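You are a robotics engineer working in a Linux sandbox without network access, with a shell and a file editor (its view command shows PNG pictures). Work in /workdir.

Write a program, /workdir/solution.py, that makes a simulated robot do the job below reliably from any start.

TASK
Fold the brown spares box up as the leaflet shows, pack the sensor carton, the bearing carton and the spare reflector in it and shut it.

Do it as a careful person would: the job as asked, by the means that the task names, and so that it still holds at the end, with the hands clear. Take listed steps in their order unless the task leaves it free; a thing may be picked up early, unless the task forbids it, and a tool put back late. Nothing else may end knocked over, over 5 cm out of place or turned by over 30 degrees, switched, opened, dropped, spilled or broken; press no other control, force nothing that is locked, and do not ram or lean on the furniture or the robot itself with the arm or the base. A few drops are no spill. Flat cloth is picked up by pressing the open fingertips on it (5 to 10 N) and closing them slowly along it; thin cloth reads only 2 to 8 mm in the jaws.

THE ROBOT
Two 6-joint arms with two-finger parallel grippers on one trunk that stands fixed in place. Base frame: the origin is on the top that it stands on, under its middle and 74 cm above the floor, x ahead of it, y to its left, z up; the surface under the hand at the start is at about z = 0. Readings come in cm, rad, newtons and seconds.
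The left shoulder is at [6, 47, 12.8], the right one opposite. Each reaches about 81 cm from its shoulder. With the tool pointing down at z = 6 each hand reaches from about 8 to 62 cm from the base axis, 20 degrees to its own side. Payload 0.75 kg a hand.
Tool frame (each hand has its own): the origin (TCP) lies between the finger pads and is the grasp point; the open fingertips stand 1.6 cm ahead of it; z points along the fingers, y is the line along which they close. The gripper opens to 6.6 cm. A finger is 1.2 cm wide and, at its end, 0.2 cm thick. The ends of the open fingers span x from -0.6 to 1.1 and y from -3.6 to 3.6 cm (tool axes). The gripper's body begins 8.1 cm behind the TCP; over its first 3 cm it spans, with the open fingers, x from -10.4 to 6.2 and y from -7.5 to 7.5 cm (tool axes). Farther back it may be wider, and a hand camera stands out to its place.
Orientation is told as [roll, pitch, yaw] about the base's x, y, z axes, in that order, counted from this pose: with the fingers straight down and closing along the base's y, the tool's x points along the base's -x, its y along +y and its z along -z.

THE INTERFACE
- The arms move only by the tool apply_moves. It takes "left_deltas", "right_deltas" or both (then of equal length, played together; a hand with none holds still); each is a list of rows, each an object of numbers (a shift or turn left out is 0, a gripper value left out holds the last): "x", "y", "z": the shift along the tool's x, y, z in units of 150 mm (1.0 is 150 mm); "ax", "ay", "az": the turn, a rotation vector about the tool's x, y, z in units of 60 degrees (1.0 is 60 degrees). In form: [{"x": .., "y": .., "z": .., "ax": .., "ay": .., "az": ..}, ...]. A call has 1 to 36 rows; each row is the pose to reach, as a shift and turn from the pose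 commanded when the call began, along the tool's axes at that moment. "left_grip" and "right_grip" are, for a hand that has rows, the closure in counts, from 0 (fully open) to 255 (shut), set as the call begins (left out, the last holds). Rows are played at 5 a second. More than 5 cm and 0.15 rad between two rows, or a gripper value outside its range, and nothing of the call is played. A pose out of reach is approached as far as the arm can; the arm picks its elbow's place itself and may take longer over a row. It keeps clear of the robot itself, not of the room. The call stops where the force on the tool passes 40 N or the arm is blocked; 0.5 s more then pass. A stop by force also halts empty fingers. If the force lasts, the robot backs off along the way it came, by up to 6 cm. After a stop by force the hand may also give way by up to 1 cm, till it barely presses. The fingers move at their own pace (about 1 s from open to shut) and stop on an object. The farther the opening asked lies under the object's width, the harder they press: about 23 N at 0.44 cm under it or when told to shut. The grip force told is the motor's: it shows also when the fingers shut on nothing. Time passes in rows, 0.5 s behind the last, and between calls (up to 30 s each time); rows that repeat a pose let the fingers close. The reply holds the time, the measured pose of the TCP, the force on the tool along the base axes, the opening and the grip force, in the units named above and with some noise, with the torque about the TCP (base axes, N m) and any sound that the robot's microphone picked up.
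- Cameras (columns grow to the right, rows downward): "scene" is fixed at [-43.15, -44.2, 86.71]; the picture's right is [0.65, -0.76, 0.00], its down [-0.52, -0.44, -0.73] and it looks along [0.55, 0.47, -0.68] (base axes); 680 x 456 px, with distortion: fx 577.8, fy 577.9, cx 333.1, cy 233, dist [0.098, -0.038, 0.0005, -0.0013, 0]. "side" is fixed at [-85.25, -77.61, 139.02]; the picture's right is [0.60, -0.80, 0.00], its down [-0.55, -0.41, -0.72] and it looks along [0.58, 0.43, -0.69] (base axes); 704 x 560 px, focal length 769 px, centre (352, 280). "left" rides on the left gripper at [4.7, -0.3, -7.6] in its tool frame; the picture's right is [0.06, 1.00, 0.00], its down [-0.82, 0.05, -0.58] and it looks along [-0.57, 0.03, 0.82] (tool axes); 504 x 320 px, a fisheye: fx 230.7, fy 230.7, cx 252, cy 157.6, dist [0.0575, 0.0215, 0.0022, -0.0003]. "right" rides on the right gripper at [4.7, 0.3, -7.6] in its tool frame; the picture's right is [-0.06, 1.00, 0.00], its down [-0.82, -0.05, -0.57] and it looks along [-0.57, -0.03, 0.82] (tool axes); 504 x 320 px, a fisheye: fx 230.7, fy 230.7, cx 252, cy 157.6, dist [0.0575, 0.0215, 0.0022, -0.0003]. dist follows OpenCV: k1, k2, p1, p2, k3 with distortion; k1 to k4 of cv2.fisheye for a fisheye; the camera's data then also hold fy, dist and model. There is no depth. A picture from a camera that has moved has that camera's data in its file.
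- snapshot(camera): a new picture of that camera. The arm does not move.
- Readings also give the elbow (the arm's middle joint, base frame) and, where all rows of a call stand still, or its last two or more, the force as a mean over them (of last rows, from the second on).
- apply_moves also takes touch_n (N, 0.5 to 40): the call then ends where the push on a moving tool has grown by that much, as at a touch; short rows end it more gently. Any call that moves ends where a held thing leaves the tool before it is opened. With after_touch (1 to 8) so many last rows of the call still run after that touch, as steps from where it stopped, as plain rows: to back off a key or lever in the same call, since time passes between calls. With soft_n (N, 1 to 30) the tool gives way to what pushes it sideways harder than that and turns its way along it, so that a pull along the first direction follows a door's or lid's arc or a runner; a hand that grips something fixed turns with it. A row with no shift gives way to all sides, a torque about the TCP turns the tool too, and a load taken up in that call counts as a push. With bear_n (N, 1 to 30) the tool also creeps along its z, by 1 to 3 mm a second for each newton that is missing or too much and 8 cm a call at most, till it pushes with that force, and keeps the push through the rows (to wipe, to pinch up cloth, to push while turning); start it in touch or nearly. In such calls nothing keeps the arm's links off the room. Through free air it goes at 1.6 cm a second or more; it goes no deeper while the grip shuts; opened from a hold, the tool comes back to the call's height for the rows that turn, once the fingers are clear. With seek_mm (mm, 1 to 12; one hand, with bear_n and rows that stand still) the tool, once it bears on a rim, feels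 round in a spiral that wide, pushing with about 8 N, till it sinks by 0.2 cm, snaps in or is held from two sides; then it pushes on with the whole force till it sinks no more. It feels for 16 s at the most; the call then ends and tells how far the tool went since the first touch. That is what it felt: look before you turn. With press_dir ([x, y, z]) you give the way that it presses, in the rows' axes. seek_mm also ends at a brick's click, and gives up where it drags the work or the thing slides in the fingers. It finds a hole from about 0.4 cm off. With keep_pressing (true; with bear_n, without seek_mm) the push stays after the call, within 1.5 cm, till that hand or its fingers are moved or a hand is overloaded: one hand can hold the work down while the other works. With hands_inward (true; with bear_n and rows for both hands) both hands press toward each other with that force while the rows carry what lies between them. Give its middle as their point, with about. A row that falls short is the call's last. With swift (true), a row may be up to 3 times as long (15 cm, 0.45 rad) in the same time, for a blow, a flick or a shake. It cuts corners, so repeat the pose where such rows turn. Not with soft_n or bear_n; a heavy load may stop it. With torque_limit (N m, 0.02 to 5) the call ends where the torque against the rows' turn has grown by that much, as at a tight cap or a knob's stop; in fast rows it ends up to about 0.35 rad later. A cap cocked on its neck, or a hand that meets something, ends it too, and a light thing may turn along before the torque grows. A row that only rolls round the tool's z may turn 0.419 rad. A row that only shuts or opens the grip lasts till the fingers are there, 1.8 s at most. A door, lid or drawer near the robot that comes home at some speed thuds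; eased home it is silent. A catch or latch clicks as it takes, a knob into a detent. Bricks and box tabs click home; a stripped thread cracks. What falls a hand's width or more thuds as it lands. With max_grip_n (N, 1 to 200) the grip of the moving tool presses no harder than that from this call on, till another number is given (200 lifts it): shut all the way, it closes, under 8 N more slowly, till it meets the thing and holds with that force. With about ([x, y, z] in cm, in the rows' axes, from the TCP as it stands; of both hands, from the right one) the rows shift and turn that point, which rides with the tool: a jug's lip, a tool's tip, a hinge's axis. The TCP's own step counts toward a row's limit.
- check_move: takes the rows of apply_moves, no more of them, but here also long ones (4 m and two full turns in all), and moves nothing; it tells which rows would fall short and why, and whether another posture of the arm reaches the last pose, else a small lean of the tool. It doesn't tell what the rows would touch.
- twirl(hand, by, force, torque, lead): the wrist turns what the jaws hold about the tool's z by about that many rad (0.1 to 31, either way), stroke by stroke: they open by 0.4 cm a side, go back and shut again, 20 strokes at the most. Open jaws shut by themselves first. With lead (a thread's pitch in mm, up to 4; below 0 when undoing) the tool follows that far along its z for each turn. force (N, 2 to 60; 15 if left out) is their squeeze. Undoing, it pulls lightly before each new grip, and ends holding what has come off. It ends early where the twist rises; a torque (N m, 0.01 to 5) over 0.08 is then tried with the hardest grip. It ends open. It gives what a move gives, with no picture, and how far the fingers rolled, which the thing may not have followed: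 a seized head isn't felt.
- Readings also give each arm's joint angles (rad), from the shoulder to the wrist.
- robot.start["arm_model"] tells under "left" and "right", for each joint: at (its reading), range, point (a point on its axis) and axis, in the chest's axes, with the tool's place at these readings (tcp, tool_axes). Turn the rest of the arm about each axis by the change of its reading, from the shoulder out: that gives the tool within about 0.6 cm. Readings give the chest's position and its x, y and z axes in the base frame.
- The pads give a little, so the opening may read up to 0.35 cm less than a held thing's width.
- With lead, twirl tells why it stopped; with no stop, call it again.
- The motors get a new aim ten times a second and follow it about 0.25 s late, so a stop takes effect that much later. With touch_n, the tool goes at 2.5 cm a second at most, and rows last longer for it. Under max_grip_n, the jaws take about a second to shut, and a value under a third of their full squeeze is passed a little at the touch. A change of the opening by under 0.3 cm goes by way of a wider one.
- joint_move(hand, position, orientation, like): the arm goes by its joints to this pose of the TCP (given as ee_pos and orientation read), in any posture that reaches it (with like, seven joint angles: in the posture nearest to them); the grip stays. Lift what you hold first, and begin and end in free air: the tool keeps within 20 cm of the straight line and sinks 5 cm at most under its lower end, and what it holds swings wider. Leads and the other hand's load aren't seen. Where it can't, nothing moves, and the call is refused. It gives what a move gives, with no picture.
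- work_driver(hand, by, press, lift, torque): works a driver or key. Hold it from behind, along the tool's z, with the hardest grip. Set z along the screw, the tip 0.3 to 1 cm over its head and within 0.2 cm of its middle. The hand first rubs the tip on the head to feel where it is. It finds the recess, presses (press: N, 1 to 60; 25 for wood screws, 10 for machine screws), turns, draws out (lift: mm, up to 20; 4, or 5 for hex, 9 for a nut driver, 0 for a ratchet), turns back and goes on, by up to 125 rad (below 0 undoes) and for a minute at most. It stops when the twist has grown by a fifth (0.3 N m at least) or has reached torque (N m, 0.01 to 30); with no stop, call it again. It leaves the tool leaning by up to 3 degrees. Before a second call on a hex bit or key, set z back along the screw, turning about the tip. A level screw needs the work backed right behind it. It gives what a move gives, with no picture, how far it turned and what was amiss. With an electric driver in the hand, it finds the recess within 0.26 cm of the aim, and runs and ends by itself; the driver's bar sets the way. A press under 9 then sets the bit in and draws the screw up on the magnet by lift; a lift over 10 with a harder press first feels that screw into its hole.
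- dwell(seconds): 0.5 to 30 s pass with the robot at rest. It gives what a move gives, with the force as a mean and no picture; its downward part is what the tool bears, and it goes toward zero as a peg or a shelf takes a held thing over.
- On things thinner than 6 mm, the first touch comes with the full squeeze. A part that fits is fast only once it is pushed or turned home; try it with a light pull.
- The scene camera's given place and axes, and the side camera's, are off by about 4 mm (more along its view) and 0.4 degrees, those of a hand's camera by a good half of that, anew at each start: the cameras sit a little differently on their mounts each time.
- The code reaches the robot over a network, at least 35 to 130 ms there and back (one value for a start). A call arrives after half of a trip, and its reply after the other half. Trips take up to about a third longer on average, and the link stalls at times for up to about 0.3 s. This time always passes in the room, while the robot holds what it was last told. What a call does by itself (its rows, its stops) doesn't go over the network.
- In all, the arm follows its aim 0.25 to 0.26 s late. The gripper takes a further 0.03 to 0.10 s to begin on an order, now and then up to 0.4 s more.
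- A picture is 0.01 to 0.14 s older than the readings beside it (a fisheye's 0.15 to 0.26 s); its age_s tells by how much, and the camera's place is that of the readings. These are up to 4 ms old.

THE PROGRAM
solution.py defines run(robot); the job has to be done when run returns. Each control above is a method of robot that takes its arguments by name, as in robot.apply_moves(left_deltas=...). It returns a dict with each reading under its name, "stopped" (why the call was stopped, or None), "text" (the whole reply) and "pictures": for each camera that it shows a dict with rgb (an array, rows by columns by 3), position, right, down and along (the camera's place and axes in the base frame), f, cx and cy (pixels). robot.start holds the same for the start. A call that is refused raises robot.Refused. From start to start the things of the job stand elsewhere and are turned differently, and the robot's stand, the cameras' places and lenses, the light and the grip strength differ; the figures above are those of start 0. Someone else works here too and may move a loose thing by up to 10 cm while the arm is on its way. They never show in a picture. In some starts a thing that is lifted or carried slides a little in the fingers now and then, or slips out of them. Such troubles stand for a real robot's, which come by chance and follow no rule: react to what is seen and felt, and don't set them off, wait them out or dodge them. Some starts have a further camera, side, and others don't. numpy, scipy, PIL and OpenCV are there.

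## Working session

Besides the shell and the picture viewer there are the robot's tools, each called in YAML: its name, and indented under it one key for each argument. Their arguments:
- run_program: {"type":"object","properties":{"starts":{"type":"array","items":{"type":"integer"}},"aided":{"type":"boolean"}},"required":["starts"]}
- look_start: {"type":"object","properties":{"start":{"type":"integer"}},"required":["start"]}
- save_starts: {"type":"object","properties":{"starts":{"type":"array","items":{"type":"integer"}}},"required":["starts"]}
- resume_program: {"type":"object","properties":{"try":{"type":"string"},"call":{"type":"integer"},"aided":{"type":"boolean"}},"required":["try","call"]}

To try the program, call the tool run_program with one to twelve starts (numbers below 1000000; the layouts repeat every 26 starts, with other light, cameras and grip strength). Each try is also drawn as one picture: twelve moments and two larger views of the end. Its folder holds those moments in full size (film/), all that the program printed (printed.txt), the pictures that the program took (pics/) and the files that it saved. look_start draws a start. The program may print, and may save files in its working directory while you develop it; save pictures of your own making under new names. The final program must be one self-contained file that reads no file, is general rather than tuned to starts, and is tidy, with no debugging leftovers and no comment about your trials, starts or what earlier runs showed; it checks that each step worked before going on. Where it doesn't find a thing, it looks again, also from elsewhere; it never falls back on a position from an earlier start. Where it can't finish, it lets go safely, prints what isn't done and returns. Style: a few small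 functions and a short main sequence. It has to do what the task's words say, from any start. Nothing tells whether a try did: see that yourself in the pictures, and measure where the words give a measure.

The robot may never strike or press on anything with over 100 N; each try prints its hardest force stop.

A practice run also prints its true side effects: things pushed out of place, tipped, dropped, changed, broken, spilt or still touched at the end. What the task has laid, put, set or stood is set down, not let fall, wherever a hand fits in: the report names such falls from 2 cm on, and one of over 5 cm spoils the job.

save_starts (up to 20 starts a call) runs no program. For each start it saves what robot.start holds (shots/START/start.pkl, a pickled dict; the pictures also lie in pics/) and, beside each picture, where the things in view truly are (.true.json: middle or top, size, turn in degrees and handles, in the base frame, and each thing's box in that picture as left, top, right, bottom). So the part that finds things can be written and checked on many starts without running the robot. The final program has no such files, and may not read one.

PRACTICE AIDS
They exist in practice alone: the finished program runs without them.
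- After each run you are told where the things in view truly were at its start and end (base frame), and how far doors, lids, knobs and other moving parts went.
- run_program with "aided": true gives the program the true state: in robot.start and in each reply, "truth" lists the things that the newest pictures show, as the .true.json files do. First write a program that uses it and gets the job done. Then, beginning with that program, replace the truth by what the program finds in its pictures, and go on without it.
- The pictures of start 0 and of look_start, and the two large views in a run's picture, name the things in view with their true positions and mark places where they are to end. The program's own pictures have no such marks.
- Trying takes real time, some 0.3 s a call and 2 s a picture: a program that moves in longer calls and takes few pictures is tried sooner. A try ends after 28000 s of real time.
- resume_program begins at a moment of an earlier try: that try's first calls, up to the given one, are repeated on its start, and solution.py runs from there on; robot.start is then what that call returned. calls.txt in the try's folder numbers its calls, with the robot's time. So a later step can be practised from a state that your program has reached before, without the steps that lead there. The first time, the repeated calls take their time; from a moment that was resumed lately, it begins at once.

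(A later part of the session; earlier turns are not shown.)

run_program:
  starts: [7,8,10,11,13,14,15,17,18,20]
  aided: true

```text
start 7: the program ran to its end; ended at 1250 s after 564 calls; force stops 0; side effects: none; picture: runs/075_start7/film.png
truly, at the start (base frame, cm): brown spares box middle [7.3, -16.9, 0.2], turned 167.0 degrees; sensor carton middle [25.7, 15.9, 1.5], turned -80.0 degrees; brown spares box inside top [7.3, -17.1, 0.3], turned 167.0 degrees; bearing carton middle [17.8, 14.9, 1.4], turned -80.0 degrees; spare reflector middle [9.9, 14.0, 1.3], turned -87.0 degrees; leaflet middle [47.4, -14.0, 13.3], turned -100.0 degrees; brown spares box left side middle [18.1, -19.4, 0.2], turned to -0.0 degrees (shut 90.0, open 0.0); spares tray middle [17.8, 14.9, 0.7], turned -83.0 degrees; brown spares box left front ear middle [20.5, -8.9, 0.2], turned to -0.0 degrees (shut 90.0, open 0.0); brown spares box left back ear middle [15.7, -29.7, 0.2], turned to 0.0 degrees (shut 90.0, open 0.0); orange wiper middle [35.2, 35.7, 1.9], its own corners [[25.3, 33.6, 2.6], [26.5, 41.3, 0.1], [45.1, 45.6, 0.1], [32.3, 31.2, 1.0]], 28% lying open; brown spares box inner wall middle [10.9, -1.3, 0.2], turned to 0.0 degrees (shut 90.0, open 0.0); brown spares box left lid wing middle [12.4, -39.6, 0.2], turned to 0.0 degrees (shut 90.0, open 0.0); brown spares box wall top middle [10.3, -4.0, 0.2], turned to -0.0 degrees (shut 90.0, open 0.0); brown spares box front wall middle [9.7, -6.6, 0.2], turned to -0.0 degrees (shut 90.0, open 0.0); brown spares box back wall middle [4.9, -27.2, 0.2], turned to -0.0 degrees (shut 90.0, open 0.0)
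truly, at the end (base frame, cm): brown spares box middle [18.8, -6.3, 0.2], turned -179.0 degrees; sensor carton middle [15.8, -9.7, 1.4], turned 1.0 degrees; brown spares box inside top [18.8, -6.5, 0.3], turned -179.0 degrees; bearing carton middle [23.0, -6.8, 1.3], turned -90.0 degrees; spare reflector middle [16.0, -3.9, 1.2], turned 2.0 degrees; orange wiper middle [35.2, 35.7, 1.9], its own corners [[25.3, 33.6, 2.6], [26.5, 41.3, 0.1], [45.1, 45.6, 0.1], [32.3, 31.2, 1.0]], 28% lying open; blue t-shirt middle [57.2, 37.6, 4.6], its own corners (two of the hem, then the upper outer ends) [[47.3, 41.9, 0.2], [50.5, 40.0, 0.1], [47.5, 33.6, 3.1], [47.5, 35.1, 0.4]], the middle of its top edge [63.0, 35.4, 7.9], 13% lying open; brown spares box left back ear middle [24.9, -14.1, 2.6], turned to 89.6 degrees (shut 90.0, open 0.0); brown spares box back wall middle [18.9, -14.6, 2.6], turned to 87.5 degrees (shut 90.0, open 0.0); leaflet middle [47.4, -14.0, 13.3], turned -100.0 degrees; brown spares box right back ear middle [12.9, -14.3, 2.6], turned to 89.7 degrees (shut 90.0, open 0.0); brown spares box lid middle [18.8, -7.0, 4.7], turned to 94.6 degrees (shut 90.0, open 0.0); brown spares box left lid wing middle [27.0, -6.7, 2.8], turned to 89.0 degrees (shut 90.0, open 0.0); spares tray middle [17.8, 15.0, 0.7], turned -83.0 degrees; brown spares box left side middle [27.4, -6.2, 2.6], turned to 89.6 degrees (shut 90.0, open 0.0); brown spares box right lid wing middle [10.5, -7.0, 2.8], turned to 88.9 degrees (shut 90.0, open 0.0)
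truly, parts that move: brown spares box left side turns from 90 (shut) to 0 (open) degrees: -0 at the start, -0 to 132.1 on the way, 89.6 at the end; brown spares box left front ear turns from 90 (shut) to 0 (open) degrees: -0 at the start, -1.5 to 148.2 on the way, 89.6 at the end; brown spares box left back ear turns from 90 (shut) to 0 (open) degrees: 0 at the start, -0.1 to 148.7 on the way, 89.6 at the end; brown spares box inner wall turns from 90 (shut) to 0 (open) degrees: 0 at the start, 0 to 107.3 on the way, 98.5 at the end; brown spares box left lid wing turns from 90 (shut) to 0 (open) degrees: 0 at the start, 0 to 152.3 on the way, 89 at the end; brown spares box wall top turns from 90 (shut) to 0 (open) degrees: -0 at the start, -0.4 to 98.3 on the way, 80.5 at the end; brown spares box front wall turns from 90 (shut) to 0 (open) degrees: -0 at the start, -1.6 to 90.6 on the way, 89.5 at the end; brown spares box back wall turns from 90 (shut) to 0 (open) degrees: -0 at the start, -1.5 to 90.5 on the way, 87.5 at the end

start 8: the program ran to its end; ended at 1324 s after 636 calls; force stops 0; side effects: none; picture: runs/075_start8/film.png
truly, at the start (base frame, cm): brown spares box middle [11.3, -17.6, 0.2], turned 148.0 degrees; sensor carton middle [27.6, 16.2, 1.5], turned -84.0 degrees; brown spares box inside top [11.2, -17.7, 0.3], turned 148.0 degrees; bearing carton middle [19.6, 15.7, 1.4], turned -84.0 degrees; spare reflector middle [11.6, 15.2, 1.3], turned -91.0 degrees; leaflet middle [46.9, -22.7, 13.3], turned -96.0 degrees; brown spares box left front ear middle [26.3, -14.3, 0.2], turned to -0.0 degrees (shut 90.0, open 0.0); orange wiper middle [35.2, 35.7, 1.9], its own corners [[25.3, 33.6, 2.6], [26.5,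 41.3, 0.1], [45.1, 45.6, 0.1], [32.3, 31.3, 1.0]], 28% lying open; brown spares box inner wall middle [19.7, -4.0, 0.2], turned to 0.0 degrees (shut 90.0, open 0.0); brown spares box wall top middle [18.3, -6.3, 0.2], turned to -0.0 degrees (shut 90.0, open 0.0); brown spares box front wall middle [16.8, -8.6, 0.2], turned to -0.0 degrees (shut 90.0, open 0.0); spares tray middle [19.6, 15.7, 0.7], turned -87.0 degrees; brown spares box left side middle [20.6, -23.4, 0.2], turned to -0.0 degrees (shut 90.0, open 0.0); blue t-shirt middle [57.1, 37.6, 4.6], its own corners (two of the hem, then the upper outer ends) [[47.3, 41.9, 0.2], [50.5, 40.1, 0.1], [47.4, 33.6, 3.1], [47.5, 35.1, 0.4]], the middle of its top edge [63.0, 35.5, 7.9], 13% lying open; brown spares box right front ear middle [7.6, -2.6, 0.2], turned to -0.0 degrees (shut 90.0, open 0.0); brown spares box left back ear middle [15.1, -32.4, 0.2], turned to 0.0 degrees (shut 90.0, open 0.0)
truly, at the end (base frame, cm): brown spares box middle [18.7, -5.3, 0.2], turned 179.0 degrees; sensor carton middle [15.6, -8.4, 1.4], turned -1.0 degrees; brown spares box inside top [18.7, -5.5, 0.3], turned 179.0 degrees; bearing carton middle [22.7, -6.0, 1.3], turned -91.0 degrees; spare reflector middle [16.2, -2.8, 1.2], turned 0.0 degrees; orange wiper middle [35.2, 35.7, 1.9], its own corners [[25.3, 33.6, 2.6], [26.5, 41.3, 0.1], [45.1, 45.6, 0.1], [32.3, 31.3, 1.0]], 28% lying open; leaflet middle [46.9, -22.7, 13.3], turned -96.0 degrees; blue t-shirt middle [57.1, 37.6, 4.6], its own corners (two of the hem, then the upper outer ends) [[47.3, 41.9, 0.2], [50.5, 40.1, 0.1], [47.4, 33.6, 3.1], [47.5, 35.1, 0.4]], the middle of its top edge [63.0, 35.5, 7.9], 13% lying open; brown spares box left back ear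 middle [24.4, -13.3, 2.6], turned to 89.6 degrees (shut 90.0, open 0.0); brown spares box back wall middle [18.5, -13.6, 2.6], turned to 87.5 degrees (shut 90.0, open 0.0); brown spares box right back ear middle [12.5, -13.0, 2.6], turned to 89.6 degrees (shut 90.0, open 0.0); spares tray middle [19.6, 15.7, 0.7], turned -87.0 degrees; brown spares box lid middle [18.7, -6.1, 4.6], turned to 94.9 degrees (shut 90.0, open 0.0); brown spares box left lid wing middle [26.9, -6.0, 2.8], turned to 88.6 degrees (shut 90.0, open 0.0); brown spares box left side middle [27.3, -5.6, 2.6], turned to 89.6 degrees (shut 90.0, open 0.0); brown spares box right lid wing middle [10.4, -5.6, 2.8], turned to 87.8 degrees (shut 90.0, open 0.0)
truly, parts that move: brown spares box left front ear turns from 90 (shut) to 0 (open) degrees: -0 at the start, -1.4 to 147.4 on the way, 89.6 at the end; brown spares box inner wall turns from 90 (shut) to 0 (open) degrees: 0 at the start, 0 to 107.2 on the way, 98 at the end; brown spares box wall top turns from 90 (shut) to 0 (open) degrees: -0 at the start, -0.4 to 97.5 on the way, 81 at the end; brown spares box front wall turns from 90 (shut) to 0 (open) degrees: -0 at the start, -1.4 to 90.6 on the way, 89.5 at the end; brown spares box left side turns from 90 (shut) to 0 (open) degrees: -0 at the start, -0 to 133 on the way, 89.6 at the end; brown spares box right front ear turns from 90 (shut) to 0 (open) degrees: -0 at the start, -0.9 to 149 on the way, 89.6 at the end; brown spares box left back ear turns from 90 (shut) to 0 (open) degrees: 0 at the start, -0.1 to 148.3 on the way, 89.6 at the end; brown spares box left lid wing turns from 90 (shut) to 0 (open) degrees: 0 at the start, 0 to 148.2 on the way, 88.6 at the end

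start 10: the program ran to its end; ended at 1321 s after 595 calls; force stops 1, the hardest at 40 N; side effects: none; picture: runs/075_start10/film.png
truly, at the start (base frame, cm): brown spares box middle [13.4, -18.6, 0.2], turned -155.0 degrees; sensor carton middle [20.3, 13.1, 1.5], turned 179.0 degrees; brown spares box inside top [13.4, -18.8, 0.3], turned -155.0 degrees; bearing carton middle [20.9, 21.1, 1.4], turned 179.0 degrees; spare reflector middle [21.5, 29.0, 1.3], turned 172.0 degrees; leaflet middle [48.2, -16.0, 13.3], turned -74.0 degrees; brown spares box left side middle [23.4, -14.0, 0.2], turned to 0.0 degrees (shut 90.0, open 0.0); brown spares box left back ear middle [27.8, -23.6, 0.2], turned to 0.0 degrees (shut 90.0, open 0.0); brown spares box left front ear middle [18.9, -4.2, 0.2], turned to -0.0 degrees (shut 90.0, open 0.0); spares tray middle [20.9, 21.1, 0.7], turned 176.0 degrees; brown spares box left lid wing middle [31.2, -33.4, 0.2], turned to 0.0 degrees (shut 90.0, open 0.0); brown spares box back wall middle [17.8, -28.2, 0.2], turned to -0.0 degrees (shut 90.0, open 0.0); brown spares box front wall middle [8.9, -9.0, 0.2], turned to -0.0 degrees (shut 90.0, open 0.0); brown spares box wall top middle [7.8, -6.5, 0.2], turned to -0.0 degrees (shut 90.0, open 0.0); brown spares box inner wall middle [6.7, -4.1, 0.2], turned to 0.0 degrees (shut 90.0, open 0.0); orange wiper middle [35.2, 40.7, 1.9], its own corners [[25.3, 38.6, 2.6], [26.5, 46.3, 0.1], [45.1, 50.6, 0.1], [32.3, 36.3, 1.0]], 28% lying open
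truly, at the end (base frame, cm): brown spares box middle [18.8, -4.7, 0.2], turned 179.0 degrees; sensor carton middle [15.4, -7.9, 1.4], turned 179.0 degrees; brown spares box inside top [18.8, -4.9, 0.3], turned 179.0 degrees; bearing carton middle [22.5, -5.3, 1.3], turned -180.0 degrees; spare reflector middle [15.9, -2.6, 1.2], turned 179.0 degrees; orange wiper middle [35.2, 40.7, 1.9], its own corners [[25.3, 38.6, 2.6], [26.5, 46.3, 0.1], [45.1, 50.6, 0.1], [32.3, 36.3, 1.0]], 28% lying open; blue t-shirt middle [57.1, 42.6, 4.6], its own corners (two of the hem, then the upper outer ends) [[47.3, 46.9, 0.2], [50.5, 45.1, 0.1], [47.4, 38.6, 3.1], [47.5, 40.1, 0.4]], the middle of its top edge [63.0, 40.5, 7.9], 13% lying open; leaflet middle [48.5, -16.1, 13.3], turned -74.0 degrees; spares tray middle [20.9, 21.1, 0.7], turned 176.0 degrees; brown spares box left back ear middle [24.6, -12.7, 2.6], turned to 89.4 degrees (shut 90.0, open 0.0); brown spares box back wall middle [18.7, -13.0, 2.6], turned to 87.5 degrees (shut 90.0, open 0.0); brown spares box right back ear middle [12.7, -12.5, 2.6], turned to 89.4 degrees (shut 90.0, open 0.0); brown spares box lid middle [18.8, -5.4, 4.7], turned to 94.6 degrees (shut 90.0, open 0.0); brown spares box left lid wing middle [27.1, -5.3, 2.8], turned to 87.8 degrees (shut 90.0, open 0.0); brown spares box left side middle [27.5, -4.9, 2.6], turned to 89.6 degrees (shut 90.0, open 0.0)
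truly, parts that move: brown spares box left side turns from 90 (shut) to 0 (open) degrees: 0 at the start, 0 to 132.3 on the way, 89.6 at the end; brown spares box left back ear turns from 90 (shut) to 0 (open) degrees: 0 at the start, 0 to 150 on the way, 89.4 at the end; brown spares box left front ear turns from 90 (shut) to 0 (open) degrees: -0 at the start, -1.7 to 147.4 on the way, 89.6 at the end; brown spares box left lid wing turns from 90 (shut) to 0 (open) degrees: 0 at the start, 0 to 147.1 on the way, 87.8 at the end; brown spares box back wall turns from 90 (shut) to 0 (open) degrees: -0 at the start, -1.5 to 90.5 on the way, 87.5 at the end; brown spares box front wall turns from 90 (shut) to 0 (open) degrees: -0 at the start, -1.5 to 90.6 on the way, 89.5 at the end; brown spares box wall top turns from 90 (shut) to 0 (open) degrees: -0 at the start, -0.5 to 98.3 on the way, 80.5 at the end; brown spares box inner wall turns from 90 (shut) to 0 (open) degrees: 0 at the start, -0.1 to 107.4 on the way, 98.5 at the end

start 11: the program ran to its end; ended at 527 s after 265 calls; force stops 0; side effects: none; picture: runs/075_start11/film.png
truly, at the start (base frame, cm): brown spares box middle [13.7, -15.3, 0.2], turned 174.0 degrees; sensor carton middle [15.1, 12.5, 1.5], turned 113.0 degrees; brown spares box inside top [13.7, -15.4, 0.3], turned 174.0 degrees; bearing carton middle [22.6, 15.2, 1.4], turned 113.0 degrees; spare reflector middle [30.1, 17.9, 1.3], turned 106.0 degrees; leaflet middle [48.0, -24.8, 13.3], turned -106.0 degrees; brown spares box left front ear middle [25.9, -5.8, 0.2], turned to -0.0 degrees (shut 90.0, open 0.0); brown spares box left side middle [24.7, -16.4, 0.2], turned to 0.0 degrees (shut 90.0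, open 0.0); spares tray middle [22.6, 15.2, 0.7], turned 110.0 degrees; brown spares box left back ear middle [23.6, -26.9, 0.2], turned to 0.0 degrees (shut 90.0, open 0.0); brown spares box front wall middle [14.9, -4.7, 0.2], turned to -0.0 degrees (shut 90.0, open 0.0); brown spares box wall top middle [15.2, -2.0, 0.2], turned to -0.0 degrees (shut 90.0, open 0.0); brown spares box inner wall middle [15.5, 0.7, 0.2], turned to 0.0 degrees (shut 90.0, open 0.0); orange wiper middle [35.2, 35.7, 1.9], its own corners [[25.3, 33.6, 2.6], [26.5, 41.3, 0.1], [45.1, 45.6, 0.1], [32.3, 31.3, 1.0]], 28% lying open; brown spares box back wall middle [12.6, -25.8, 0.2], turned to -0.0 degrees (shut 90.0, open 0.0); brown spares box left lid wing middle [21.5, -37.1, 0.2], turned to 0.0 degrees (shut 90.0, open 0.0)
truly, at the end (base frame, cm): brown spares box middle [21.5, -16.5, 0.2], turned 179.0 degrees; sensor carton middle [15.1, 12.5, 1.5], turned 113.0 degrees; brown spares box inside top [21.5, -16.6, 0.3], turned 179.0 degrees; bearing carton middle [22.6, 15.2, 1.4], turned 113.0 degrees; spare reflector middle [30.1, 17.9, 1.3], turned 106.0 degrees; orange wiper middle [35.2, 35.7, 1.9], its own corners [[25.3, 33.6, 2.6], [26.5, 41.3, 0.1], [45.1, 45.6, 0.1], [32.3, 31.3, 1.0]], 28% lying open; brown spares box left lid wing middle [31.4, -37.5, 0.2], turned to 0.5 degrees (shut 90.0, open 0.0); brown spares box left back ear middle [30.6, -27.1, 2.5], turned to 0.1 degrees (shut 90.0, open 0.0); brown spares box lid middle [21.3, -37.1, 0.2], turned to -0.1 degrees (shut 90.0, open 0.0); brown spares box lid flap middle [21.2, -46.7, 0.2], turned to 0.0 degrees (shut 90.0, open 0.0); brown spares box back wall middle [21.4, -27.0, 0.2], turned to 0.1 degrees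 (shut 90.0, open 0.0); leaflet middle [48.5, -24.9, 13.3], turned -105.0 degrees; brown spares box right back ear middle [12.3, -26.9, 2.5], turned to -0.1 degrees (shut 90.0, open 0.0); brown spares box right lid wing middle [11.3, -37.3, 0.2], turned to 0.1 degrees (shut 90.0, open 0.0); blue t-shirt middle [57.1, 37.6, 4.6], its own corners (two of the hem, then the upper outer ends) [[47.3, 41.9, 0.2], [50.5, 40.1, 0.1], [47.4, 33.6, 3.1], [47.5, 35.1, 0.4]], the middle of its top edge [63.0, 35.5, 7.9], 13% lying open; brown spares box left side middle [30.7, -16.6, 2.5], turned to 76.3 degrees (shut 90.0, open 0.0)
truly, parts that move: brown spares box left front ear turns from 90 (shut) to 0 (open) degrees: -0 at the start, -0.1 to -0 on the way, -0.1 at the end; brown spares box left side turns from 90 (shut) to 0 (open) degrees: 0 at the start, 0 to 131.2 on the way, 76.3 at the end; brown spares box left back ear turns from 90 (shut) to 0 (open) degrees: 0 at the start, 0 to 0.1 on the way, 0.1 at the end; brown spares box front wall turns from 90 (shut) to 0 (open) degrees: -0 at the start, -0 to 0.8 on the way, 0.2 at the end; brown spares box wall top turns from 90 (shut) to 0 (open) degrees: -0 at the start, -0.1 to -0 on the way, -0.1 at the end; brown spares box inner wall turns from 90 (shut) to 0 (open) degrees: 0 at the start, 0 to 0.2 on the way, 0.1 at the end; brown spares box back wall turns from 90 (shut) to 0 (open) degrees: -0 at the start, -1.1 to 0.4 on the way, 0.1 at the end; brown spares box left lid wing turns from 90 (shut) to 0 (open) degrees: 0 at the start, 0 to 0.5 on the way, 0.5 at the end
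Not done: the sides

start 13: the program ran to its end; ended at 1295 s after 604 calls; force stops 0; side effects: none; picture: runs/075_start13/film.png
truly, at the start (base frame, cm): brown spares box middle [7.9, -15.1, 0.2], turned -178.0 degrees; sensor carton middle [16.8, 13.7, 1.5], turned 109.0 degrees; brown spares box inside top [7.9, -15.3, 0.3], turned -178.0 degrees; bearing carton middle [24.5, 16.0, 1.4], turned 109.0 degrees; spare reflector middle [32.1, 18.2, 1.3], turned 102.0 degrees; spares tray middle [24.5, 16.0, 0.7], turned 106.0 degrees; leaflet middle [48.2, -26.8, 13.3], turned -74.0 degrees; brown spares box left side middle [18.9, -14.8, 0.2], turned to 0.0 degrees (shut 90.0, open 0.0); brown spares box left front ear middle [18.6, -4.1, 0.2], turned to -0.0 degrees (shut 90.0, open 0.0); brown spares box left back ear middle [19.2, -25.4, 0.2], turned to 0.0 degrees (shut 90.0, open 0.0); orange wiper middle [35.2, 35.7, 1.9], its own corners [[25.3, 33.6, 2.6], [26.5, 41.3, 0.1], [45.1, 45.6, 0.1], [32.3, 31.2, 1.0]], 28% lying open; brown spares box front wall middle [7.6, -4.6, 0.2], turned to -0.0 degrees (shut 90.0, open 0.0); brown spares box inner wall middle [7.5, 0.9, 0.2], turned to 0.0 degrees (shut 90.0, open 0.0); brown spares box wall top middle [7.5, -1.8, 0.2], turned to -0.0 degrees (shut 90.0, open 0.0); brown spares box left lid wing middle [18.5, -35.8, 0.2], turned to 0.0 degrees (shut 90.0, open 0.0); brown spares box back wall middle [8.2, -25.7, 0.2], turned to -0.0 degrees (shut 90.0, open 0.0)
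truly, at the end (base frame, cm): brown spares box middle [19.0, -5.4, 0.2], turned -178.0 degrees; sensor carton middle [16.3, -9.0, 1.4], turned -178.0 degrees; brown spares box inside top [19.0, -5.5, 0.3], turned -178.0 degrees; bearing carton middle [23.3, -5.9, 1.3], turned 93.0 degrees; spare reflector middle [16.0, -3.2, 1.2], turned -178.0 degrees; orange wiper middle [35.2, 35.7, 1.9], its own corners [[25.3, 33.6, 2.6], [26.5, 41.3, 0.1], [45.1, 45.6, 0.1], [32.3, 31.2, 1.0]], 28% lying open; leaflet middle [48.2, -26.8, 13.3], turned -74.0 degrees; blue t-shirt middle [57.2, 37.6, 4.6], its own corners (two of the hem, then the upper outer ends) [[47.3, 41.9, 0.2], [50.5, 40.0, 0.1], [47.5, 33.6, 3.1], [47.5, 35.1, 0.4]], the middle of its top edge [63.0, 35.4, 7.9], 13% lying open; brown spares box left back ear middle [25.3, -13.0, 2.6], turned to 89.4 degrees (shut 90.0, open 0.0); brown spares box back wall middle [19.4, -13.6, 2.6], turned to 87.5 degrees (shut 90.0, open 0.0); brown spares box right back ear middle [13.4, -13.5, 2.6], turned to 89.4 degrees (shut 90.0, open 0.0); spares tray middle [24.5, 16.0, 0.7], turned 106.0 degrees; brown spares box lid middle [19.1, -6.1, 4.7], turned to 94.4 degrees (shut 90.0, open 0.0); brown spares box left lid wing middle [27.3, -5.5, 2.8], turned to 89.2 degrees (shut 90.0, open 0.0); brown spares box left side middle [27.7, -5.0, 2.6], turned to 89.6 degrees (shut 90.0, open 0.0); brown spares box right lid wing middle [10.8, -6.2, 2.8], turned to 87.8 degrees (shut 90.0, open 0.0)
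truly, parts that move: brown spares box left side turns from 90 (shut) to 0 (open) degrees: 0 at the start, 0 to 131.8 on the way, 89.6 at the end; brown spares box left front ear turns from 90 (shut) to 0 (open) degrees: -0 at the start, -1.2 to 147 on the way, 89.6 at the end; brown spares box left back ear turns from 90 (shut) to 0 (open) degrees: 0 at the start, -0.9 to 149.7 on the way, 89.4 at the end; brown spares box front wall turns from 90 (shut) to 0 (open) degrees: -0 at the start, -2 to 90.6 on the way, 89.5 at the end; brown spares box inner wall turns from 90 (shut) to 0 (open) degrees: 0 at the start, 0 to 106.9 on the way, 99.2 at the end; brown spares box wall top turns from 90 (shut) to 0 (open) degrees: -0 at the start, -0.4 to 97.4 on the way, 79.8 at the end; brown spares box left lid wing turns from 90 (shut) to 0 (open) degrees: 0 at the start, -0.4 to 153.1 on the way, 89.2 at the end; brown spares box back wall turns from 90 (shut) to 0 (open) degrees: -0 at the start, -1.6 to 90.5 on the way, 87.5 at the end

start 14: the program ran to its end; ended at 1195 s after 577 calls; force stops 0; side effects: none; picture: runs/075_start14/film.png
truly, at the start (base frame, cm): brown spares box middle [12.0, -19.4, 0.2], turned 166.0 degrees; sensor carton middle [33.7, 13.6, 1.5], turned -87.0 degrees; brown spares box inside top [11.9, -19.6, 0.3], turned 166.0 degrees; bearing carton middle [25.7, 13.6, 1.4], turned -87.0 degrees; spare reflector middle [17.7, 13.6, 1.3], turned -94.0 degrees; spares tray middle [25.7, 13.6, 0.7], turned -90.0 degrees; leaflet middle [49.9, -19.0, 13.3], turned -93.0 degrees; brown spares box left side middle [22.7, -22.0, 0.2], turned to 0.0 degrees (shut 90.0, open 0.0); brown spares box left front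 ear middle [25.2, -11.6, 0.2], turned to -0.0 degrees (shut 90.0, open 0.0); brown spares box left back ear middle [20.2, -32.2, 0.2], turned to 0.0 degrees (shut 90.0, open 0.0); brown spares box inner wall middle [15.8, -3.8, 0.2], turned to 0.0 degrees (shut 90.0, open 0.0); orange wiper middle [35.2, 35.7, 1.9], its own corners [[25.3, 33.6, 2.6], [26.5, 41.3, 0.1], [45.1, 45.6, 0.1], [32.3, 31.2, 1.0]], 28% lying open; brown spares box front wall middle [14.5, -9.1, 0.2], turned to -0.0 degrees (shut 90.0, open 0.0); brown spares box wall top middle [15.1, -6.5, 0.2], turned to -0.0 degrees (shut 90.0, open 0.0); brown spares box back wall middle [9.5, -29.7, 0.2], turned to -0.0 degrees (shut 90.0, open 0.0); brown spares box left lid wing middle [16.8, -42.1, 0.2], turned to 0.0 degrees (shut 90.0, open 0.0)
truly, at the end (base frame, cm): brown spares box middle [19.3, -6.4, 0.2], turned -178.0 degrees; sensor carton middle [16.8, -9.8, 1.4], turned 2.0 degrees; brown spares box inside top [19.3, -6.6, 0.3], turned -178.0 degrees; bearing carton middle [23.5, -6.8, 1.3], turned -88.0 degrees; spare reflector middle [15.8, -4.1, 1.2], turned -179.0 degrees; orange wiper middle [35.2, 35.7, 1.9], its own corners [[25.3, 33.6, 2.6], [26.5, 41.3, 0.1], [45.1, 45.6, 0.1], [32.3, 31.2, 1.0]], 28% lying open; blue t-shirt middle [57.2, 37.6, 4.6], its own corners (two of the hem, then the upper outer ends) [[47.3, 41.9, 0.2], [50.5, 40.0, 0.1], [47.5, 33.6, 3.1], [47.5, 35.1, 0.4]], the middle of its top edge [63.0, 35.4, 7.9], 13% lying open; leaflet middle [49.9, -19.0, 13.3], turned -93.0 degrees; brown spares box left back ear middle [25.5, -14.0, 2.6], turned to 89.7 degrees (shut 90.0, open 0.0); brown spares box back wall middle [19.5, -14.7, 2.6], turned to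 87.5 degrees (shut 90.0, open 0.0); brown spares box right back ear middle [13.6, -14.4, 2.6], turned to 89.7 degrees (shut 90.0, open 0.0); spares tray middle [25.7, 13.6, 0.7], turned -90.0 degrees; brown spares box lid middle [19.3, -7.1, 4.6], turned to 94.8 degrees (shut 90.0, open 0.0); brown spares box left lid wing middle [27.5, -6.6, 2.8], turned to 87.8 degrees (shut 90.0, open 0.0); brown spares box left side middle [27.9, -6.1, 2.6], turned to 89.6 degrees (shut 90.0, open 0.0); brown spares box right lid wing middle [11.1, -7.1, 2.8], turned to 90.5 degrees (shut 90.0, open 0.0)
truly, parts that move: brown spares box left side turns from 90 (shut) to 0 (open) degrees: 0 at the start, 0 to 130.5 on the way, 89.6 at the end; brown spares box left front ear turns from 90 (shut) to 0 (open) degrees: -0 at the start, -0.7 to 147.8 on the way, 89.6 at the end; brown spares box left back ear turns from 90 (shut) to 0 (open) degrees: 0 at the start, -0.7 to 149 on the way, 89.7 at the end; brown spares box inner wall turns from 90 (shut) to 0 (open) degrees: 0 at the start, 0 to 107.2 on the way, 98.8 at the end; brown spares box front wall turns from 90 (shut) to 0 (open) degrees: -0 at the start, -1.6 to 90.6 on the way, 89.5 at the end; brown spares box wall top turns from 90 (shut) to 0 (open) degrees: -0 at the start, -0.4 to 98.4 on the way, 80.3 at the end; brown spares box back wall turns from 90 (shut) to 0 (open) degrees: -0 at the start, -1.3 to 90.5 on the way, 87.5 at the end; brown spares box left lid wing turns from 90 (shut) to 0 (open) degrees: 0 at the start, -0.3 to 152.7 on the way, 87.8 at the end

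start 15: the program ran to its end; ended at 1297 s after 612 calls; force stops 0; side effects: none; picture: runs/075_start15/film.png
truly, at the start (base frame, cm): brown spares box middle [15.8, -18.7, 0.2], turned -177.0 degrees; sensor carton middle [12.3, 29.0, 1.5], turned 1.0 degrees; brown spares box inside top [15.8, -18.9, 0.3], turned -177.0 degrees; bearing carton middle [12.0, 21.0, 1.4], turned 1.0 degrees; spare reflector middle [11.7, 13.0, 1.3], turned -6.0 degrees; brown spares box left front ear middle [26.3, -7.5, 0.2], turned to -0.0 degrees (shut 90.0, open 0.0); leaflet middle [48.2, -18.6, 13.3], turned -82.0 degrees; orange wiper middle [35.2, 35.7, 1.9], its own corners [[25.3, 33.6, 2.6], [26.5, 41.3, 0.1], [45.1, 45.6, 0.1], [32.3, 31.2, 1.0]], 28% lying open; blue t-shirt middle [57.2, 37.6, 4.6], its own corners (two of the hem, then the upper outer ends) [[47.3, 41.9, 0.2], [50.5, 40.0, 0.1], [47.5, 33.6, 3.1], [47.5, 35.1, 0.4]], the middle of its top edge [63.0, 35.4, 7.9], 13% lying open; brown spares box left side middle [26.8, -18.2, 0.2], turned to 0.0 degrees (shut 90.0, open 0.0); brown spares box inner wall middle [15.1, -2.8, 0.2], turned to 0.0 degrees (shut 90.0, open 0.0); brown spares box wall top middle [15.2, -5.4, 0.2], turned to -0.0 degrees (shut 90.0, open 0.0); brown spares box front wall middle [15.3, -8.2, 0.2], turned to -0.0 degrees (shut 90.0, open 0.0); brown spares box left back ear middle [27.3, -28.8, 0.2], turned to 0.0 degrees (shut 90.0, open 0.0); brown spares box right front ear middle [4.3, -8.5, 0.2], turned to -0.0 degrees (shut 90.0, open 0.0); brown spares box back wall middle [16.3, -29.3, 0.2], turned to -0.0 degrees (shut 90.0, open 0.0)
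truly, at the end (base frame, cm): brown spares box middle [18.8, -6.5, 0.2], turned -174.0 degrees; sensor carton middle [16.0, -10.2, 1.4], turned 6.0 degrees; brown spares box inside top [18.8, -6.7, 0.3], turned -174.0 degrees; bearing carton middle [23.4, -6.9, 1.3], turned 6.0 degrees; spare reflector middle [15.3, -4.6, 1.2], turned 5.0 degrees; orange wiper middle [35.2, 35.7, 1.9], its own corners [[25.3, 33.6, 2.6], [26.5, 41.3, 0.1], [45.1, 45.6, 0.1], [32.3, 31.2, 1.0]], 28% lying open; blue t-shirt middle [57.2, 37.6, 4.6], its own corners (two of the hem, then the upper outer ends) [[47.3, 41.9, 0.2], [50.5, 40.0, 0.1], [47.5, 33.6, 3.1], [47.5, 35.1, 0.4]], the middle of its top edge [63.0, 35.4, 7.9], 13% lying open; leaflet middle [48.2, -18.6, 13.3], turned -82.0 degrees; brown spares box left back ear middle [25.6, -13.7, 2.6], turned to 89.7 degrees (shut 90.0, open 0.0); brown spares box back wall middle [19.7, -14.7, 2.6], turned to 87.5 degrees (shut 90.0, open 0.0); brown spares box right back ear middle [13.7, -14.9, 2.6], turned to 89.7 degrees (shut 90.0, open 0.0); spares tray middle [12.0, 21.0, 0.7], turned -2.0 degrees; brown spares box lid middle [18.9, -7.2, 4.6], turned to 94.8 degrees (shut 90.0, open 0.0); brown spares box left lid wing middle [27.0, -6.1, 2.8], turned to 90.7 degrees (shut 90.0, open 0.0); brown spares box left side middle [27.5, -5.6, 2.6], turned to 89.6 degrees (shut 90.0, open 0.0); brown spares box right lid wing middle [10.7, -7.8, 2.8], turned to 89.0 degrees (shut 90.0, open 0.0)
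truly, parts that move: brown spares box left front ear turns from 90 (shut) to 0 (open) degrees: -0 at the start, -1.6 to 149.7 on the way, 89.6 at the end; brown spares box left side turns from 90 (shut) to 0 (open) degrees: 0 at the start, 0 to 133.3 on the way, 89.6 at the end; brown spares box inner wall turns from 90 (shut) to 0 (open) degrees: 0 at the start, 0 to 105.9 on the way, 98.4 at the end; brown spares box wall top turns from 90 (shut) to 0 (open) degrees: -0 at the start, -0.4 to 97.7 on the way, 80.7 at the end; brown spares box front wall turns from 90 (shut) to 0 (open) degrees: -0 at the start, -1.9 to 90.6 on the way, 89.5 at the end; brown spares box left back ear turns from 90 (shut) to 0 (open) degrees: 0 at the start, -0.1 to 149.3 on the way, 89.7 at the end; brown spares box right front ear turns from 90 (shut) to 0 (open) degrees: -0 at the start, -0.4 to 150.2 on the way, 89.6 at the end; brown spares box back wall turns from 90 (shut) to 0 (open) degrees: -0 at the start, -1.6 to 90.5 on the way, 87.5 at the end

start 17: the program ran to its end; ended at 1274 s after 609 calls; force stops 0; side effects: none; picture: runs/075_start17/film.png
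truly, at the start (base frame, cm): brown spares box middle [10.3, -19.7, 0.2], turned 172.0 degrees; sensor carton middle [9.0, 15.0, 1.5], turned 93.0 degrees; brown spares box inside top [10.3, -19.9, 0.3], turned 172.0 degrees; bearing carton middle [17.0, 14.9, 1.4], turned 93.0 degrees; spare reflector middle [25.0, 14.9, 1.3], turned 86.0 degrees; brown spares box left front ear middle [22.7, -10.6, 0.2], turned to -0.0 degrees (shut 90.0, open 0.0); leaflet middle [47.4, -16.3, 13.3], turned -103.0 degrees; orange wiper middle [35.2, 35.7, 1.9], its own corners [[25.3, 33.6, 2.6], [26.5, 41.3, 0.1], [45.1, 45.6, 0.1], [32.3, 31.2, 1.0]], 28% lying open; brown spares box left side middle [21.3, -21.2, 0.2], turned to 0.0 degrees (shut 90.0, open 0.0); brown spares box wall top middle [12.1, -6.6, 0.2], turned to -0.0 degrees (shut 90.0, open 0.0); brown spares box front wall middle [11.7, -9.3, 0.2], turned to -0.0 degrees (shut 90.0, open 0.0); brown spares box inner wall middle [12.4, -3.9, 0.2], turned to 0.0 degrees (shut 90.0, open 0.0); spares tray middle [17.0, 14.9, 0.7], turned 90.0 degrees; brown spares box left back ear middle [19.8, -31.6, 0.2], turned to 0.0 degrees (shut 90.0, open 0.0); blue t-shirt middle [57.2, 37.6, 4.6], its own corners (two of the hem, then the upper outer ends) [[47.3, 41.9, 0.2], [50.5, 40.0, 0.1], [47.5, 33.6, 3.1], [47.5, 35.1, 0.4]], the middle of its top edge [63.0, 35.4, 7.9], 13% lying open; brown spares box right front ear middle [0.8, -7.6, 0.2], turned to -0.0 degrees (shut 90.0, open 0.0)
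truly, at the end (base frame, cm): brown spares box middle [19.2, -6.6, 0.2], turned 180.0 degrees; sensor carton middle [16.4, -9.6, 1.4], turned -180.0 degrees; brown spares box inside top [19.2, -6.7, 0.3], turned 180.0 degrees; bearing carton middle [23.5, -6.6, 1.3], turned 89.0 degrees; spare reflector middle [16.0, -4.3, 1.2], turned -1.0 degrees; orange wiper middle [35.2, 35.7, 1.9], its own corners [[25.3, 33.6, 2.6], [26.5, 41.3, 0.1], [45.1, 45.6, 0.1], [32.3, 31.2, 1.0]], 28% lying open; blue t-shirt middle [57.2, 37.6, 4.6], its own corners (two of the hem, then the upper outer ends) [[47.3, 41.9, 0.2], [50.5, 40.0, 0.1], [47.5, 33.6, 3.1], [47.5, 35.1, 0.4]], the middle of its top edge [63.0, 35.4, 7.9], 13% lying open; brown spares box left back ear middle [25.1, -14.4, 2.6], turned to 89.4 degrees (shut 90.0, open 0.0); brown spares box back wall middle [19.1, -14.8, 2.6], turned to 87.5 degrees (shut 90.0, open 0.0); leaflet middle [48.2, -15.8, 13.3], turned -102.0 degrees; brown spares box lid middle [19.2, -7.3, 4.7], turned to 94.4 degrees (shut 90.0, open 0.0); brown spares box left lid wing middle [27.4, -7.1, 2.8], turned to 87.8 degrees (shut 90.0, open 0.0); brown spares box left side middle [27.8, -6.6, 2.6], turned to 89.6 degrees (shut 90.0, open 0.0); spares tray middle [17.0, 14.9, 0.7], turned 90.0 degrees; brown spares box right lid wing middle [10.9, -7.0, 2.8], turned to 89.0 degrees (shut 90.0, open 0.0); brown spares box right side middle [10.5, -6.5, 2.6], turned to 89.6 degrees (shut 90.0, open 0.0)
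truly, parts that move: brown spares box left front ear turns from 90 (shut) to 0 (open) degrees: -0 at the start, -1 to 147 on the way, 89.6 at the end; brown spares box left side turns from 90 (shut) to 0 (open) degrees: 0 at the start, 0 to 132.6 on the way, 89.6 at the end; brown spares box wall top turns from 90 (shut) to 0 (open) degrees: -0 at the start, -0.4 to 98.2 on the way, 80.2 at the end; brown spares box front wall turns from 90 (shut) to 0 (open) degrees: -0 at the start, -2.5 to 90.5 on the way, 89.5 at the end; brown spares box inner wall turns from 90 (shut) to 0 (open) degrees: 0 at the start, 0 to 106.3 on the way, 98.8 at the end; brown spares box left back ear turns from 90 (shut) to 0 (open) degrees: 0 at the start, -0.1 to 148.2 on the way, 89.4 at the end; brown spares box right front ear turns from 90 (shut) to 0 (open) degrees: -0 at the start, -0.8 to 146.6 on the way, 89.6 at the end; brown spares box left lid wing turns from 90 (shut) to 0 (open) degrees: 0 at the start, -0.1 to 149.1 on the way, 87.8 at the end

start 18: the program ran to its end; ended at 1354 s after 639 calls; force stops 0; side effects: none; picture: runs/075_start18/film.png
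truly, at the start (base frame, cm): brown spares box middle [17.6, -16.5, 0.2], turned 154.0 degrees; sensor carton middle [35.4, 17.4, 1.5], turned -81.0 degrees; brown spares box inside top [17.5, -16.7, 0.3], turned 154.0 degrees; bearing carton middle [27.4, 16.6, 1.4], turned -81.0 degrees; spare reflector middle [19.5, 15.7, 1.3], turned -88.0 degrees; spares tray middle [27.4, 16.6, 0.7], turned -84.0 degrees; orange wiper middle [35.2, 35.7, 1.9], its own corners [[25.3, 33.6, 2.6], [26.5, 41.3, 0.1], [45.1, 45.6, 0.1], [32.3, 31.3, 1.0]], 28% lying open; brown spares box left front ear middle [32.2, -11.7, 0.2], turned to -0.0 degrees (shut 90.0, open 0.0); brown spares box front wall middle [22.2, -7.0, 0.2], turned to -0.0 degrees (shut 90.0, open 0.0); brown spares box wall top middle [23.4, -4.6, 0.2], turned to -0.0 degrees (shut 90.0, open 0.0); brown spares box left side middle [27.5, -21.4, 0.2], turned to 0.0 degrees (shut 90.0, open 0.0); leaflet middle [47.0, -27.9, 13.3], turned -92.0 degrees; brown spares box inner wall middle [24.6, -2.1, 0.2], turned to 0.0 degrees (shut 90.0, open 0.0); blue t-shirt middle [57.1, 37.6, 4.6], its own corners (two of the hem, then the upper outer ends) [[47.3, 41.9, 0.2], [50.5, 40.1, 0.1], [47.4, 33.6, 3.1], [47.5, 35.1, 0.4]], the middle of its top edge [63.0, 35.5, 7.9], 13% lying open; brown spares box left back ear middle [22.8, -30.8, 0.2], turned to 0.0 degrees (shut 90.0, open 0.0); brown spares box right front ear middle [12.4, -2.0, 0.2], turned to -0.0 degrees (shut 90.0, open 0.0)
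truly, at the end (base frame, cm): brown spares box middle [18.8, -6.7, 0.2], turned 180.0 degrees; sensor carton middle [15.9, -9.7, 1.4], turned 0.0 degrees; brown spares box inside top [18.8, -6.8, 0.3], turned 180.0 degrees; bearing carton middle [23.1, -7.1, 1.3], turned -90.0 degrees; spare reflector middle [16.0, -4.4, 1.2], turned 0.0 degrees; orange wiper middle [35.2, 35.7, 1.9], its own corners [[25.3, 33.6, 2.6], [26.5, 41.3, 0.1], [45.1, 45.6, 0.1], [32.3, 31.3, 1.0]], 28% lying open; leaflet middle [47.0, -27.9, 13.3], turned -92.0 degrees; blue t-shirt middle [57.1, 37.6, 4.6], its own corners (two of the hem, then the upper outer ends) [[47.3, 41.9, 0.2], [50.5, 40.1, 0.1], [47.4, 33.6, 3.1], [47.5, 35.1, 0.4]], the middle of its top edge [63.0, 35.5, 7.9], 13% lying open; brown spares box left back ear middle [24.7, -14.6, 2.6], turned to 89.4 degrees (shut 90.0, open 0.0); brown spares box back wall middle [18.7, -14.9, 2.6], turned to 87.5 degrees (shut 90.0, open 0.0); spares tray middle [27.5, 16.6, 0.7], turned -84.0 degrees; brown spares box right back ear middle [12.8, -14.4, 2.6], turned to 89.4 degrees (shut 90.0, open 0.0); brown spares box lid middle [18.8, -7.4, 4.7], turned to 94.5 degrees (shut 90.0, open 0.0); brown spares box left lid wing middle [26.9, -7.2, 2.8], turned to 91.5 degrees (shut 90.0, open 0.0); brown spares box left side middle [27.5, -6.7, 2.6], turned to 89.6 degrees (shut 90.0, open 0.0); brown spares box right lid wing middle [10.6, -7.0, 2.8], turned to 89.2 degrees (shut 90.0, open 0.0)
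truly, parts that move: brown spares box left front ear turns from 90 (shut) to 0 (open) degrees: -0 at the start, -2.1 to 145.4 on the way, 89.6 at the end; brown spares box front wall turns from 90 (shut) to 0 (open) degrees: -0 at the start, -1.5 to 90.5 on the way, 89.5 at the end; brown spares box wall top turns from 90 (shut) to 0 (open) degrees: -0 at the start, -0.4 to 98.1 on the way, 80.8 at the end; brown spares box left side turns from 90 (shut) to 0 (open) degrees: 0 at the start, 0 to 131.3 on the way, 89.6 at the end; brown spares box inner wall turns from 90 (shut) to 0 (open) degrees: 0 at the start, 0 to 106.9 on the way, 98.2 at the end; brown spares box left back ear turns from 90 (shut) to 0 (open) degrees: 0 at the start, 0 to 149.2 on the way, 89.4 at the end; brown spares box right front ear turns from 90 (shut) to 0 (open) degrees: -0 at the start, -1.1 to 146.6 on the way, 89.6 at the end; brown spares box back wall turns from 90 (shut) to 0 (open) degrees: -0 at the start, -3 to 90.5 on the way, 87.5 at the end

start 20: the program ran to its end; ended at 105 s after 57 calls; force stops 0; side effects: none; picture: runs/075_start20/film.png
truly, at the start (base frame, cm): brown spares box middle [15.2, -18.1, 0.2], turned -174.0 degrees; sensor carton middle [22.6, 13.5, 1.5], turned -96.0 degrees; brown spares box inside top [15.2, -18.2, 0.3], turned -174.0 degrees; bearing carton middle [14.7, 14.7, 1.4], turned -96.0 degrees; spare reflector middle [6.8, 16.0, 1.3], turned -103.0 degrees; leaflet middle [49.0, -14.8, 13.3], turned -94.0 degrees; brown spares box left side middle [26.2, -16.8, 0.2], turned to 0.0 degrees (shut 90.0, open 0.0); brown spares box left front ear middle [25.0, -6.1, 0.2], turned to -0.0 degrees (shut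 90.0, open 0.0); brown spares box left back ear middle [27.4, -27.3, 0.2], turned to 0.0 degrees (shut 90.0, open 0.0); brown spares box front wall middle [14.0, -7.5, 0.2], turned to -0.0 degrees (shut 90.0, open 0.0); brown spares box wall top middle [13.7, -4.8, 0.2], turned to -0.0 degrees (shut 90.0, open 0.0); brown spares box inner wall middle [13.4, -2.2, 0.2], turned to 0.0 degrees (shut 90.0, open 0.0); brown spares box back wall middle [16.4, -28.6, 0.2], turned to -0.0 degrees (shut 90.0, open 0.0); spares tray middle [14.7, 14.7, 0.7], turned -99.0 degrees; orange wiper middle [35.2, 35.7, 1.9], its own corners [[25.3, 33.6, 2.6], [26.5, 41.3, 0.1], [45.1, 45.6, 0.1], [32.3, 31.2, 1.0]], 28% lying open; brown spares box left lid wing middle [27.6, -37.7, 0.2], turned to 0.0 degrees (shut 90.0, open 0.0)
truly, at the end (base frame, cm): brown spares box middle [15.2, -18.1, 0.2], turned -174.0 degrees; sensor carton middle [22.6, 13.5, 1.5], turned -96.0 degrees; brown spares box inside top [15.2, -18.2, 0.3], turned -174.0 degrees; bearing carton middle [14.7, 14.7, 1.4], turned -96.0 degrees; spare reflector middle [6.8, 16.0, 1.3], turned -103.0 degrees; orange wiper middle [35.2, 35.7, 1.9], its own corners [[25.3, 33.6, 2.6], [26.5, 41.3, 0.1], [45.1, 45.6, 0.1], [32.3, 31.2, 1.0]], 28% lying open; brown spares box left lid wing middle [27.6, -37.7, 0.2], turned to 0.0 degrees (shut 90.0, open 0.0); brown spares box lid middle [17.5, -38.6, 0.2], turned to 0.0 degrees (shut 90.0, open 0.0); brown spares box lid flap middle [18.6, -48.1, 0.2], turned to 0.0 degrees (shut 90.0, open 0.0); brown spares box left back ear middle [27.4, -27.3, 0.2], turned to 0.0 degrees (shut 90.0, open 0.0); brown spares box back wall middle [16.4, -28.6, 0.2], turned to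 -0.0 degrees (shut 90.0, open 0.0); blue t-shirt middle [57.2, 37.6, 4.6], its own corners (two of the hem, then the upper outer ends) [[47.3, 41.9, 0.2], [50.5, 40.0, 0.1], [47.5, 33.6, 3.1], [47.5, 35.1, 0.4]], the middle of its top edge [63.0, 35.4, 7.9], 13% lying open; brown spares box right lid wing middle [7.6, -40.0, 0.2], turned to 0.0 degrees (shut 90.0, open 0.0); brown spares box left side middle [26.2, -16.8, 0.2], turned to 0.0 degrees (shut 90.0, open 0.0); brown spares box right back ear middle [5.4, -29.8, 0.2], turned to 0.0 degrees (shut 90.0, open 0.0); leaflet middle [49.0, -14.8, 13.3], turned -94.0 degrees
truly, parts that move: brown spares box left side turns from 90 (shut) to 0 (open) degrees: 0 at the start, 0 to 0 on the way, 0 at the end; brown spares box left front ear turns from 90 (shut) to 0 (open) degrees: -0 at the start, -0 to -0 on the way, -0 at the end; brown spares box left back ear turns from 90 (shut) to 0 (open) degrees: 0 at the start, 0 to 0 on the way, 0 at the end; brown spares box front wall turns from 90 (shut) to 0 (open) degrees: -0 at the start, -0 to -0 on the way, -0 at the end; brown spares box wall top turns from 90 (shut) to 0 (open) degrees: -0 at the start, -0 to -0 on the way, -0 at the end; brown spares box inner wall turns from 90 (shut) to 0 (open) degrees: 0 at the start, 0 to 0 on the way, 0 at the end; brown spares box back wall turns from 90 (shut) to 0 (open) degrees: -0 at the start, -0 to -0 on the way, -0 at the end; brown spares box left lid wing turns from 90 (shut) to 0 (open) degrees: 0 at the start, 0 to 0 on the way, 0 at the end
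```

```bash
cd /workdir; ./S 075
```

```text
== 075_start7 0:0 1:2 2:20 3:37 4:64 5:102 6:149 7:149 8:163 9:174 10:186 11:201 12:228 13:237 14:283 15:291 16:311 17:329 18:353 19:368 20:391 21:407 22:445 23:481 24:518 25:560 26:564
   S+=88 S-=89 FE+=90 BE+=90 BE-=90 FE-=90 FW=90 IW=98 WT=81 BW=89 W+=90 LID=95 FL=85 W-=89
== 075_start8 0:0 1:4 2:22 3:52 4:79 5:138 6:185 7:185 8:199 9:210 10:222 11:237 12:264 13:273 14:312 15:320 16:340 17:358 18:381 19:396 20:420 21:436 22:479 23:519 24:590 25:632 26:636
   !! FAILED 545 the spare is not in the jaws ['persist:1217', 'once:1333', 'pack:1139', 'check_grip:1126']
   S+=88 S-=88 FE+=91 BE+=91 BE-=90 FE-=90 FW=90 IW=98 WT=81 BW=88 W+=89 LID=94 FL=85 W-=87
== 075_start10 0:0 1:3 2:21 3:51 4:78 5:132 6:179 7:179 8:193 9:204 10:216 11:231 12:258 13:267 14:308 15:316 16:336 17:354 18:380 19:395 20:421 21:437 22:476 23:512 24:549 25:591 26:595
   !! 97 stroke:707 stopped in row 2 (right hand):  at 40 N 
   S+=88 S-=88 FE+=89 BE+=89 BE-=89 FE-=90 FW=90 WT=81 IW=100 BW=89 W+=86 LID=93 FL=85 W-=88
== 075_start11 0:0 1:3 2:21 3:38 4:65 5:103 GAVE:UP
   moved 164 carry:739 lea(48.5,-24.9,13.3,-105.0,0)
   S+=77 S-=78
== 075_start13 0:0 1:4 2:22 3:39 4:66 5:104 6:174 7:183 8:197 9:208 10:220 11:235 12:262 13:271 14:312 15:320 16:340 17:358 18:381 19:396 20:420 21:436 22:473 23:517 24:558 25:600 26:604
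   S+=89 S-=89 FE+=91 BE+=89 FW=90 BE-=91 FE-=91 IW=100 WT=80 BW=88 W+=90 LID=93 FL=85 W-=87
== 075_start14 0:0 1:3 2:21 3:38 4:65 5:103 6:159 7:159 8:173 9:184 10:196 11:211 12:238 13:247 14:283 15:291 16:311 17:329 18:352 19:367 20:391 21:407 22:447 23:491 24:531 25:573 26:577
   S+=88 S-=89 FE+=90 BE+=91 BE-=91 FE-=90 FW=90 IW=99 WT=80 BW=88 W+=87 LID=93 FL=85 W-=91
== 075_start15 0:0 1:3 2:21 3:25 4:52 5:141 6:188 7:188 8:202 9:213 10:225 11:240 12:267 13:276 14:317 15:325 16:345 17:363 18:385 19:400 20:425 21:441 22:490 23:528 24:566 25:608 26:612
   S+=88 S-=88 FE+=90 BE+=90 BE-=90 FE-=90 FW=90 IW=98 WT=81 BW=88 W+=91 LID=95 FL=86 W-=89
== 075_start17 0:0 1:4 2:22 3:39 4:66 5:140 6:196 7:196 8:210 9:221 10:233 11:248 12:275 13:284 14:320 15:328 16:348 17:366 18:390 19:405 20:428 21:444 22:483 23:519 24:563 25:605 26:609
   moved 205 fold_ear:765 lea(47.7,-16.1,13.3,-103.0,0)
   moved 256 carry:739 lea(48.2,-15.8,13.3,-102.0,0)
   S+=88 S-=89 FE+=91 FW=90 BE+=89 BE-=89 FE-=90 BW=88 WT=80 IW=100 W+=86 LID=94 FL=85 W-=89
== 075_start18 0:0 1:3 2:21 3:107 4:134 5:172 6:219 7:219 8:233 9:244 10:256 11:271 12:298 13:307 14:344 15:352 16:372 17:390 18:414 19:429 20:454 21:470 22:514 23:556 24:593 25:635 26:639
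   S+=88 S-=88 FE+=90 BE+=90 BE-=89 FE-=90 FW=90 BW=88 WT=80 IW=98 W+=92 LID=94 FL=85 W-=90
== 075_start20 0:0 1:3 CUT
```

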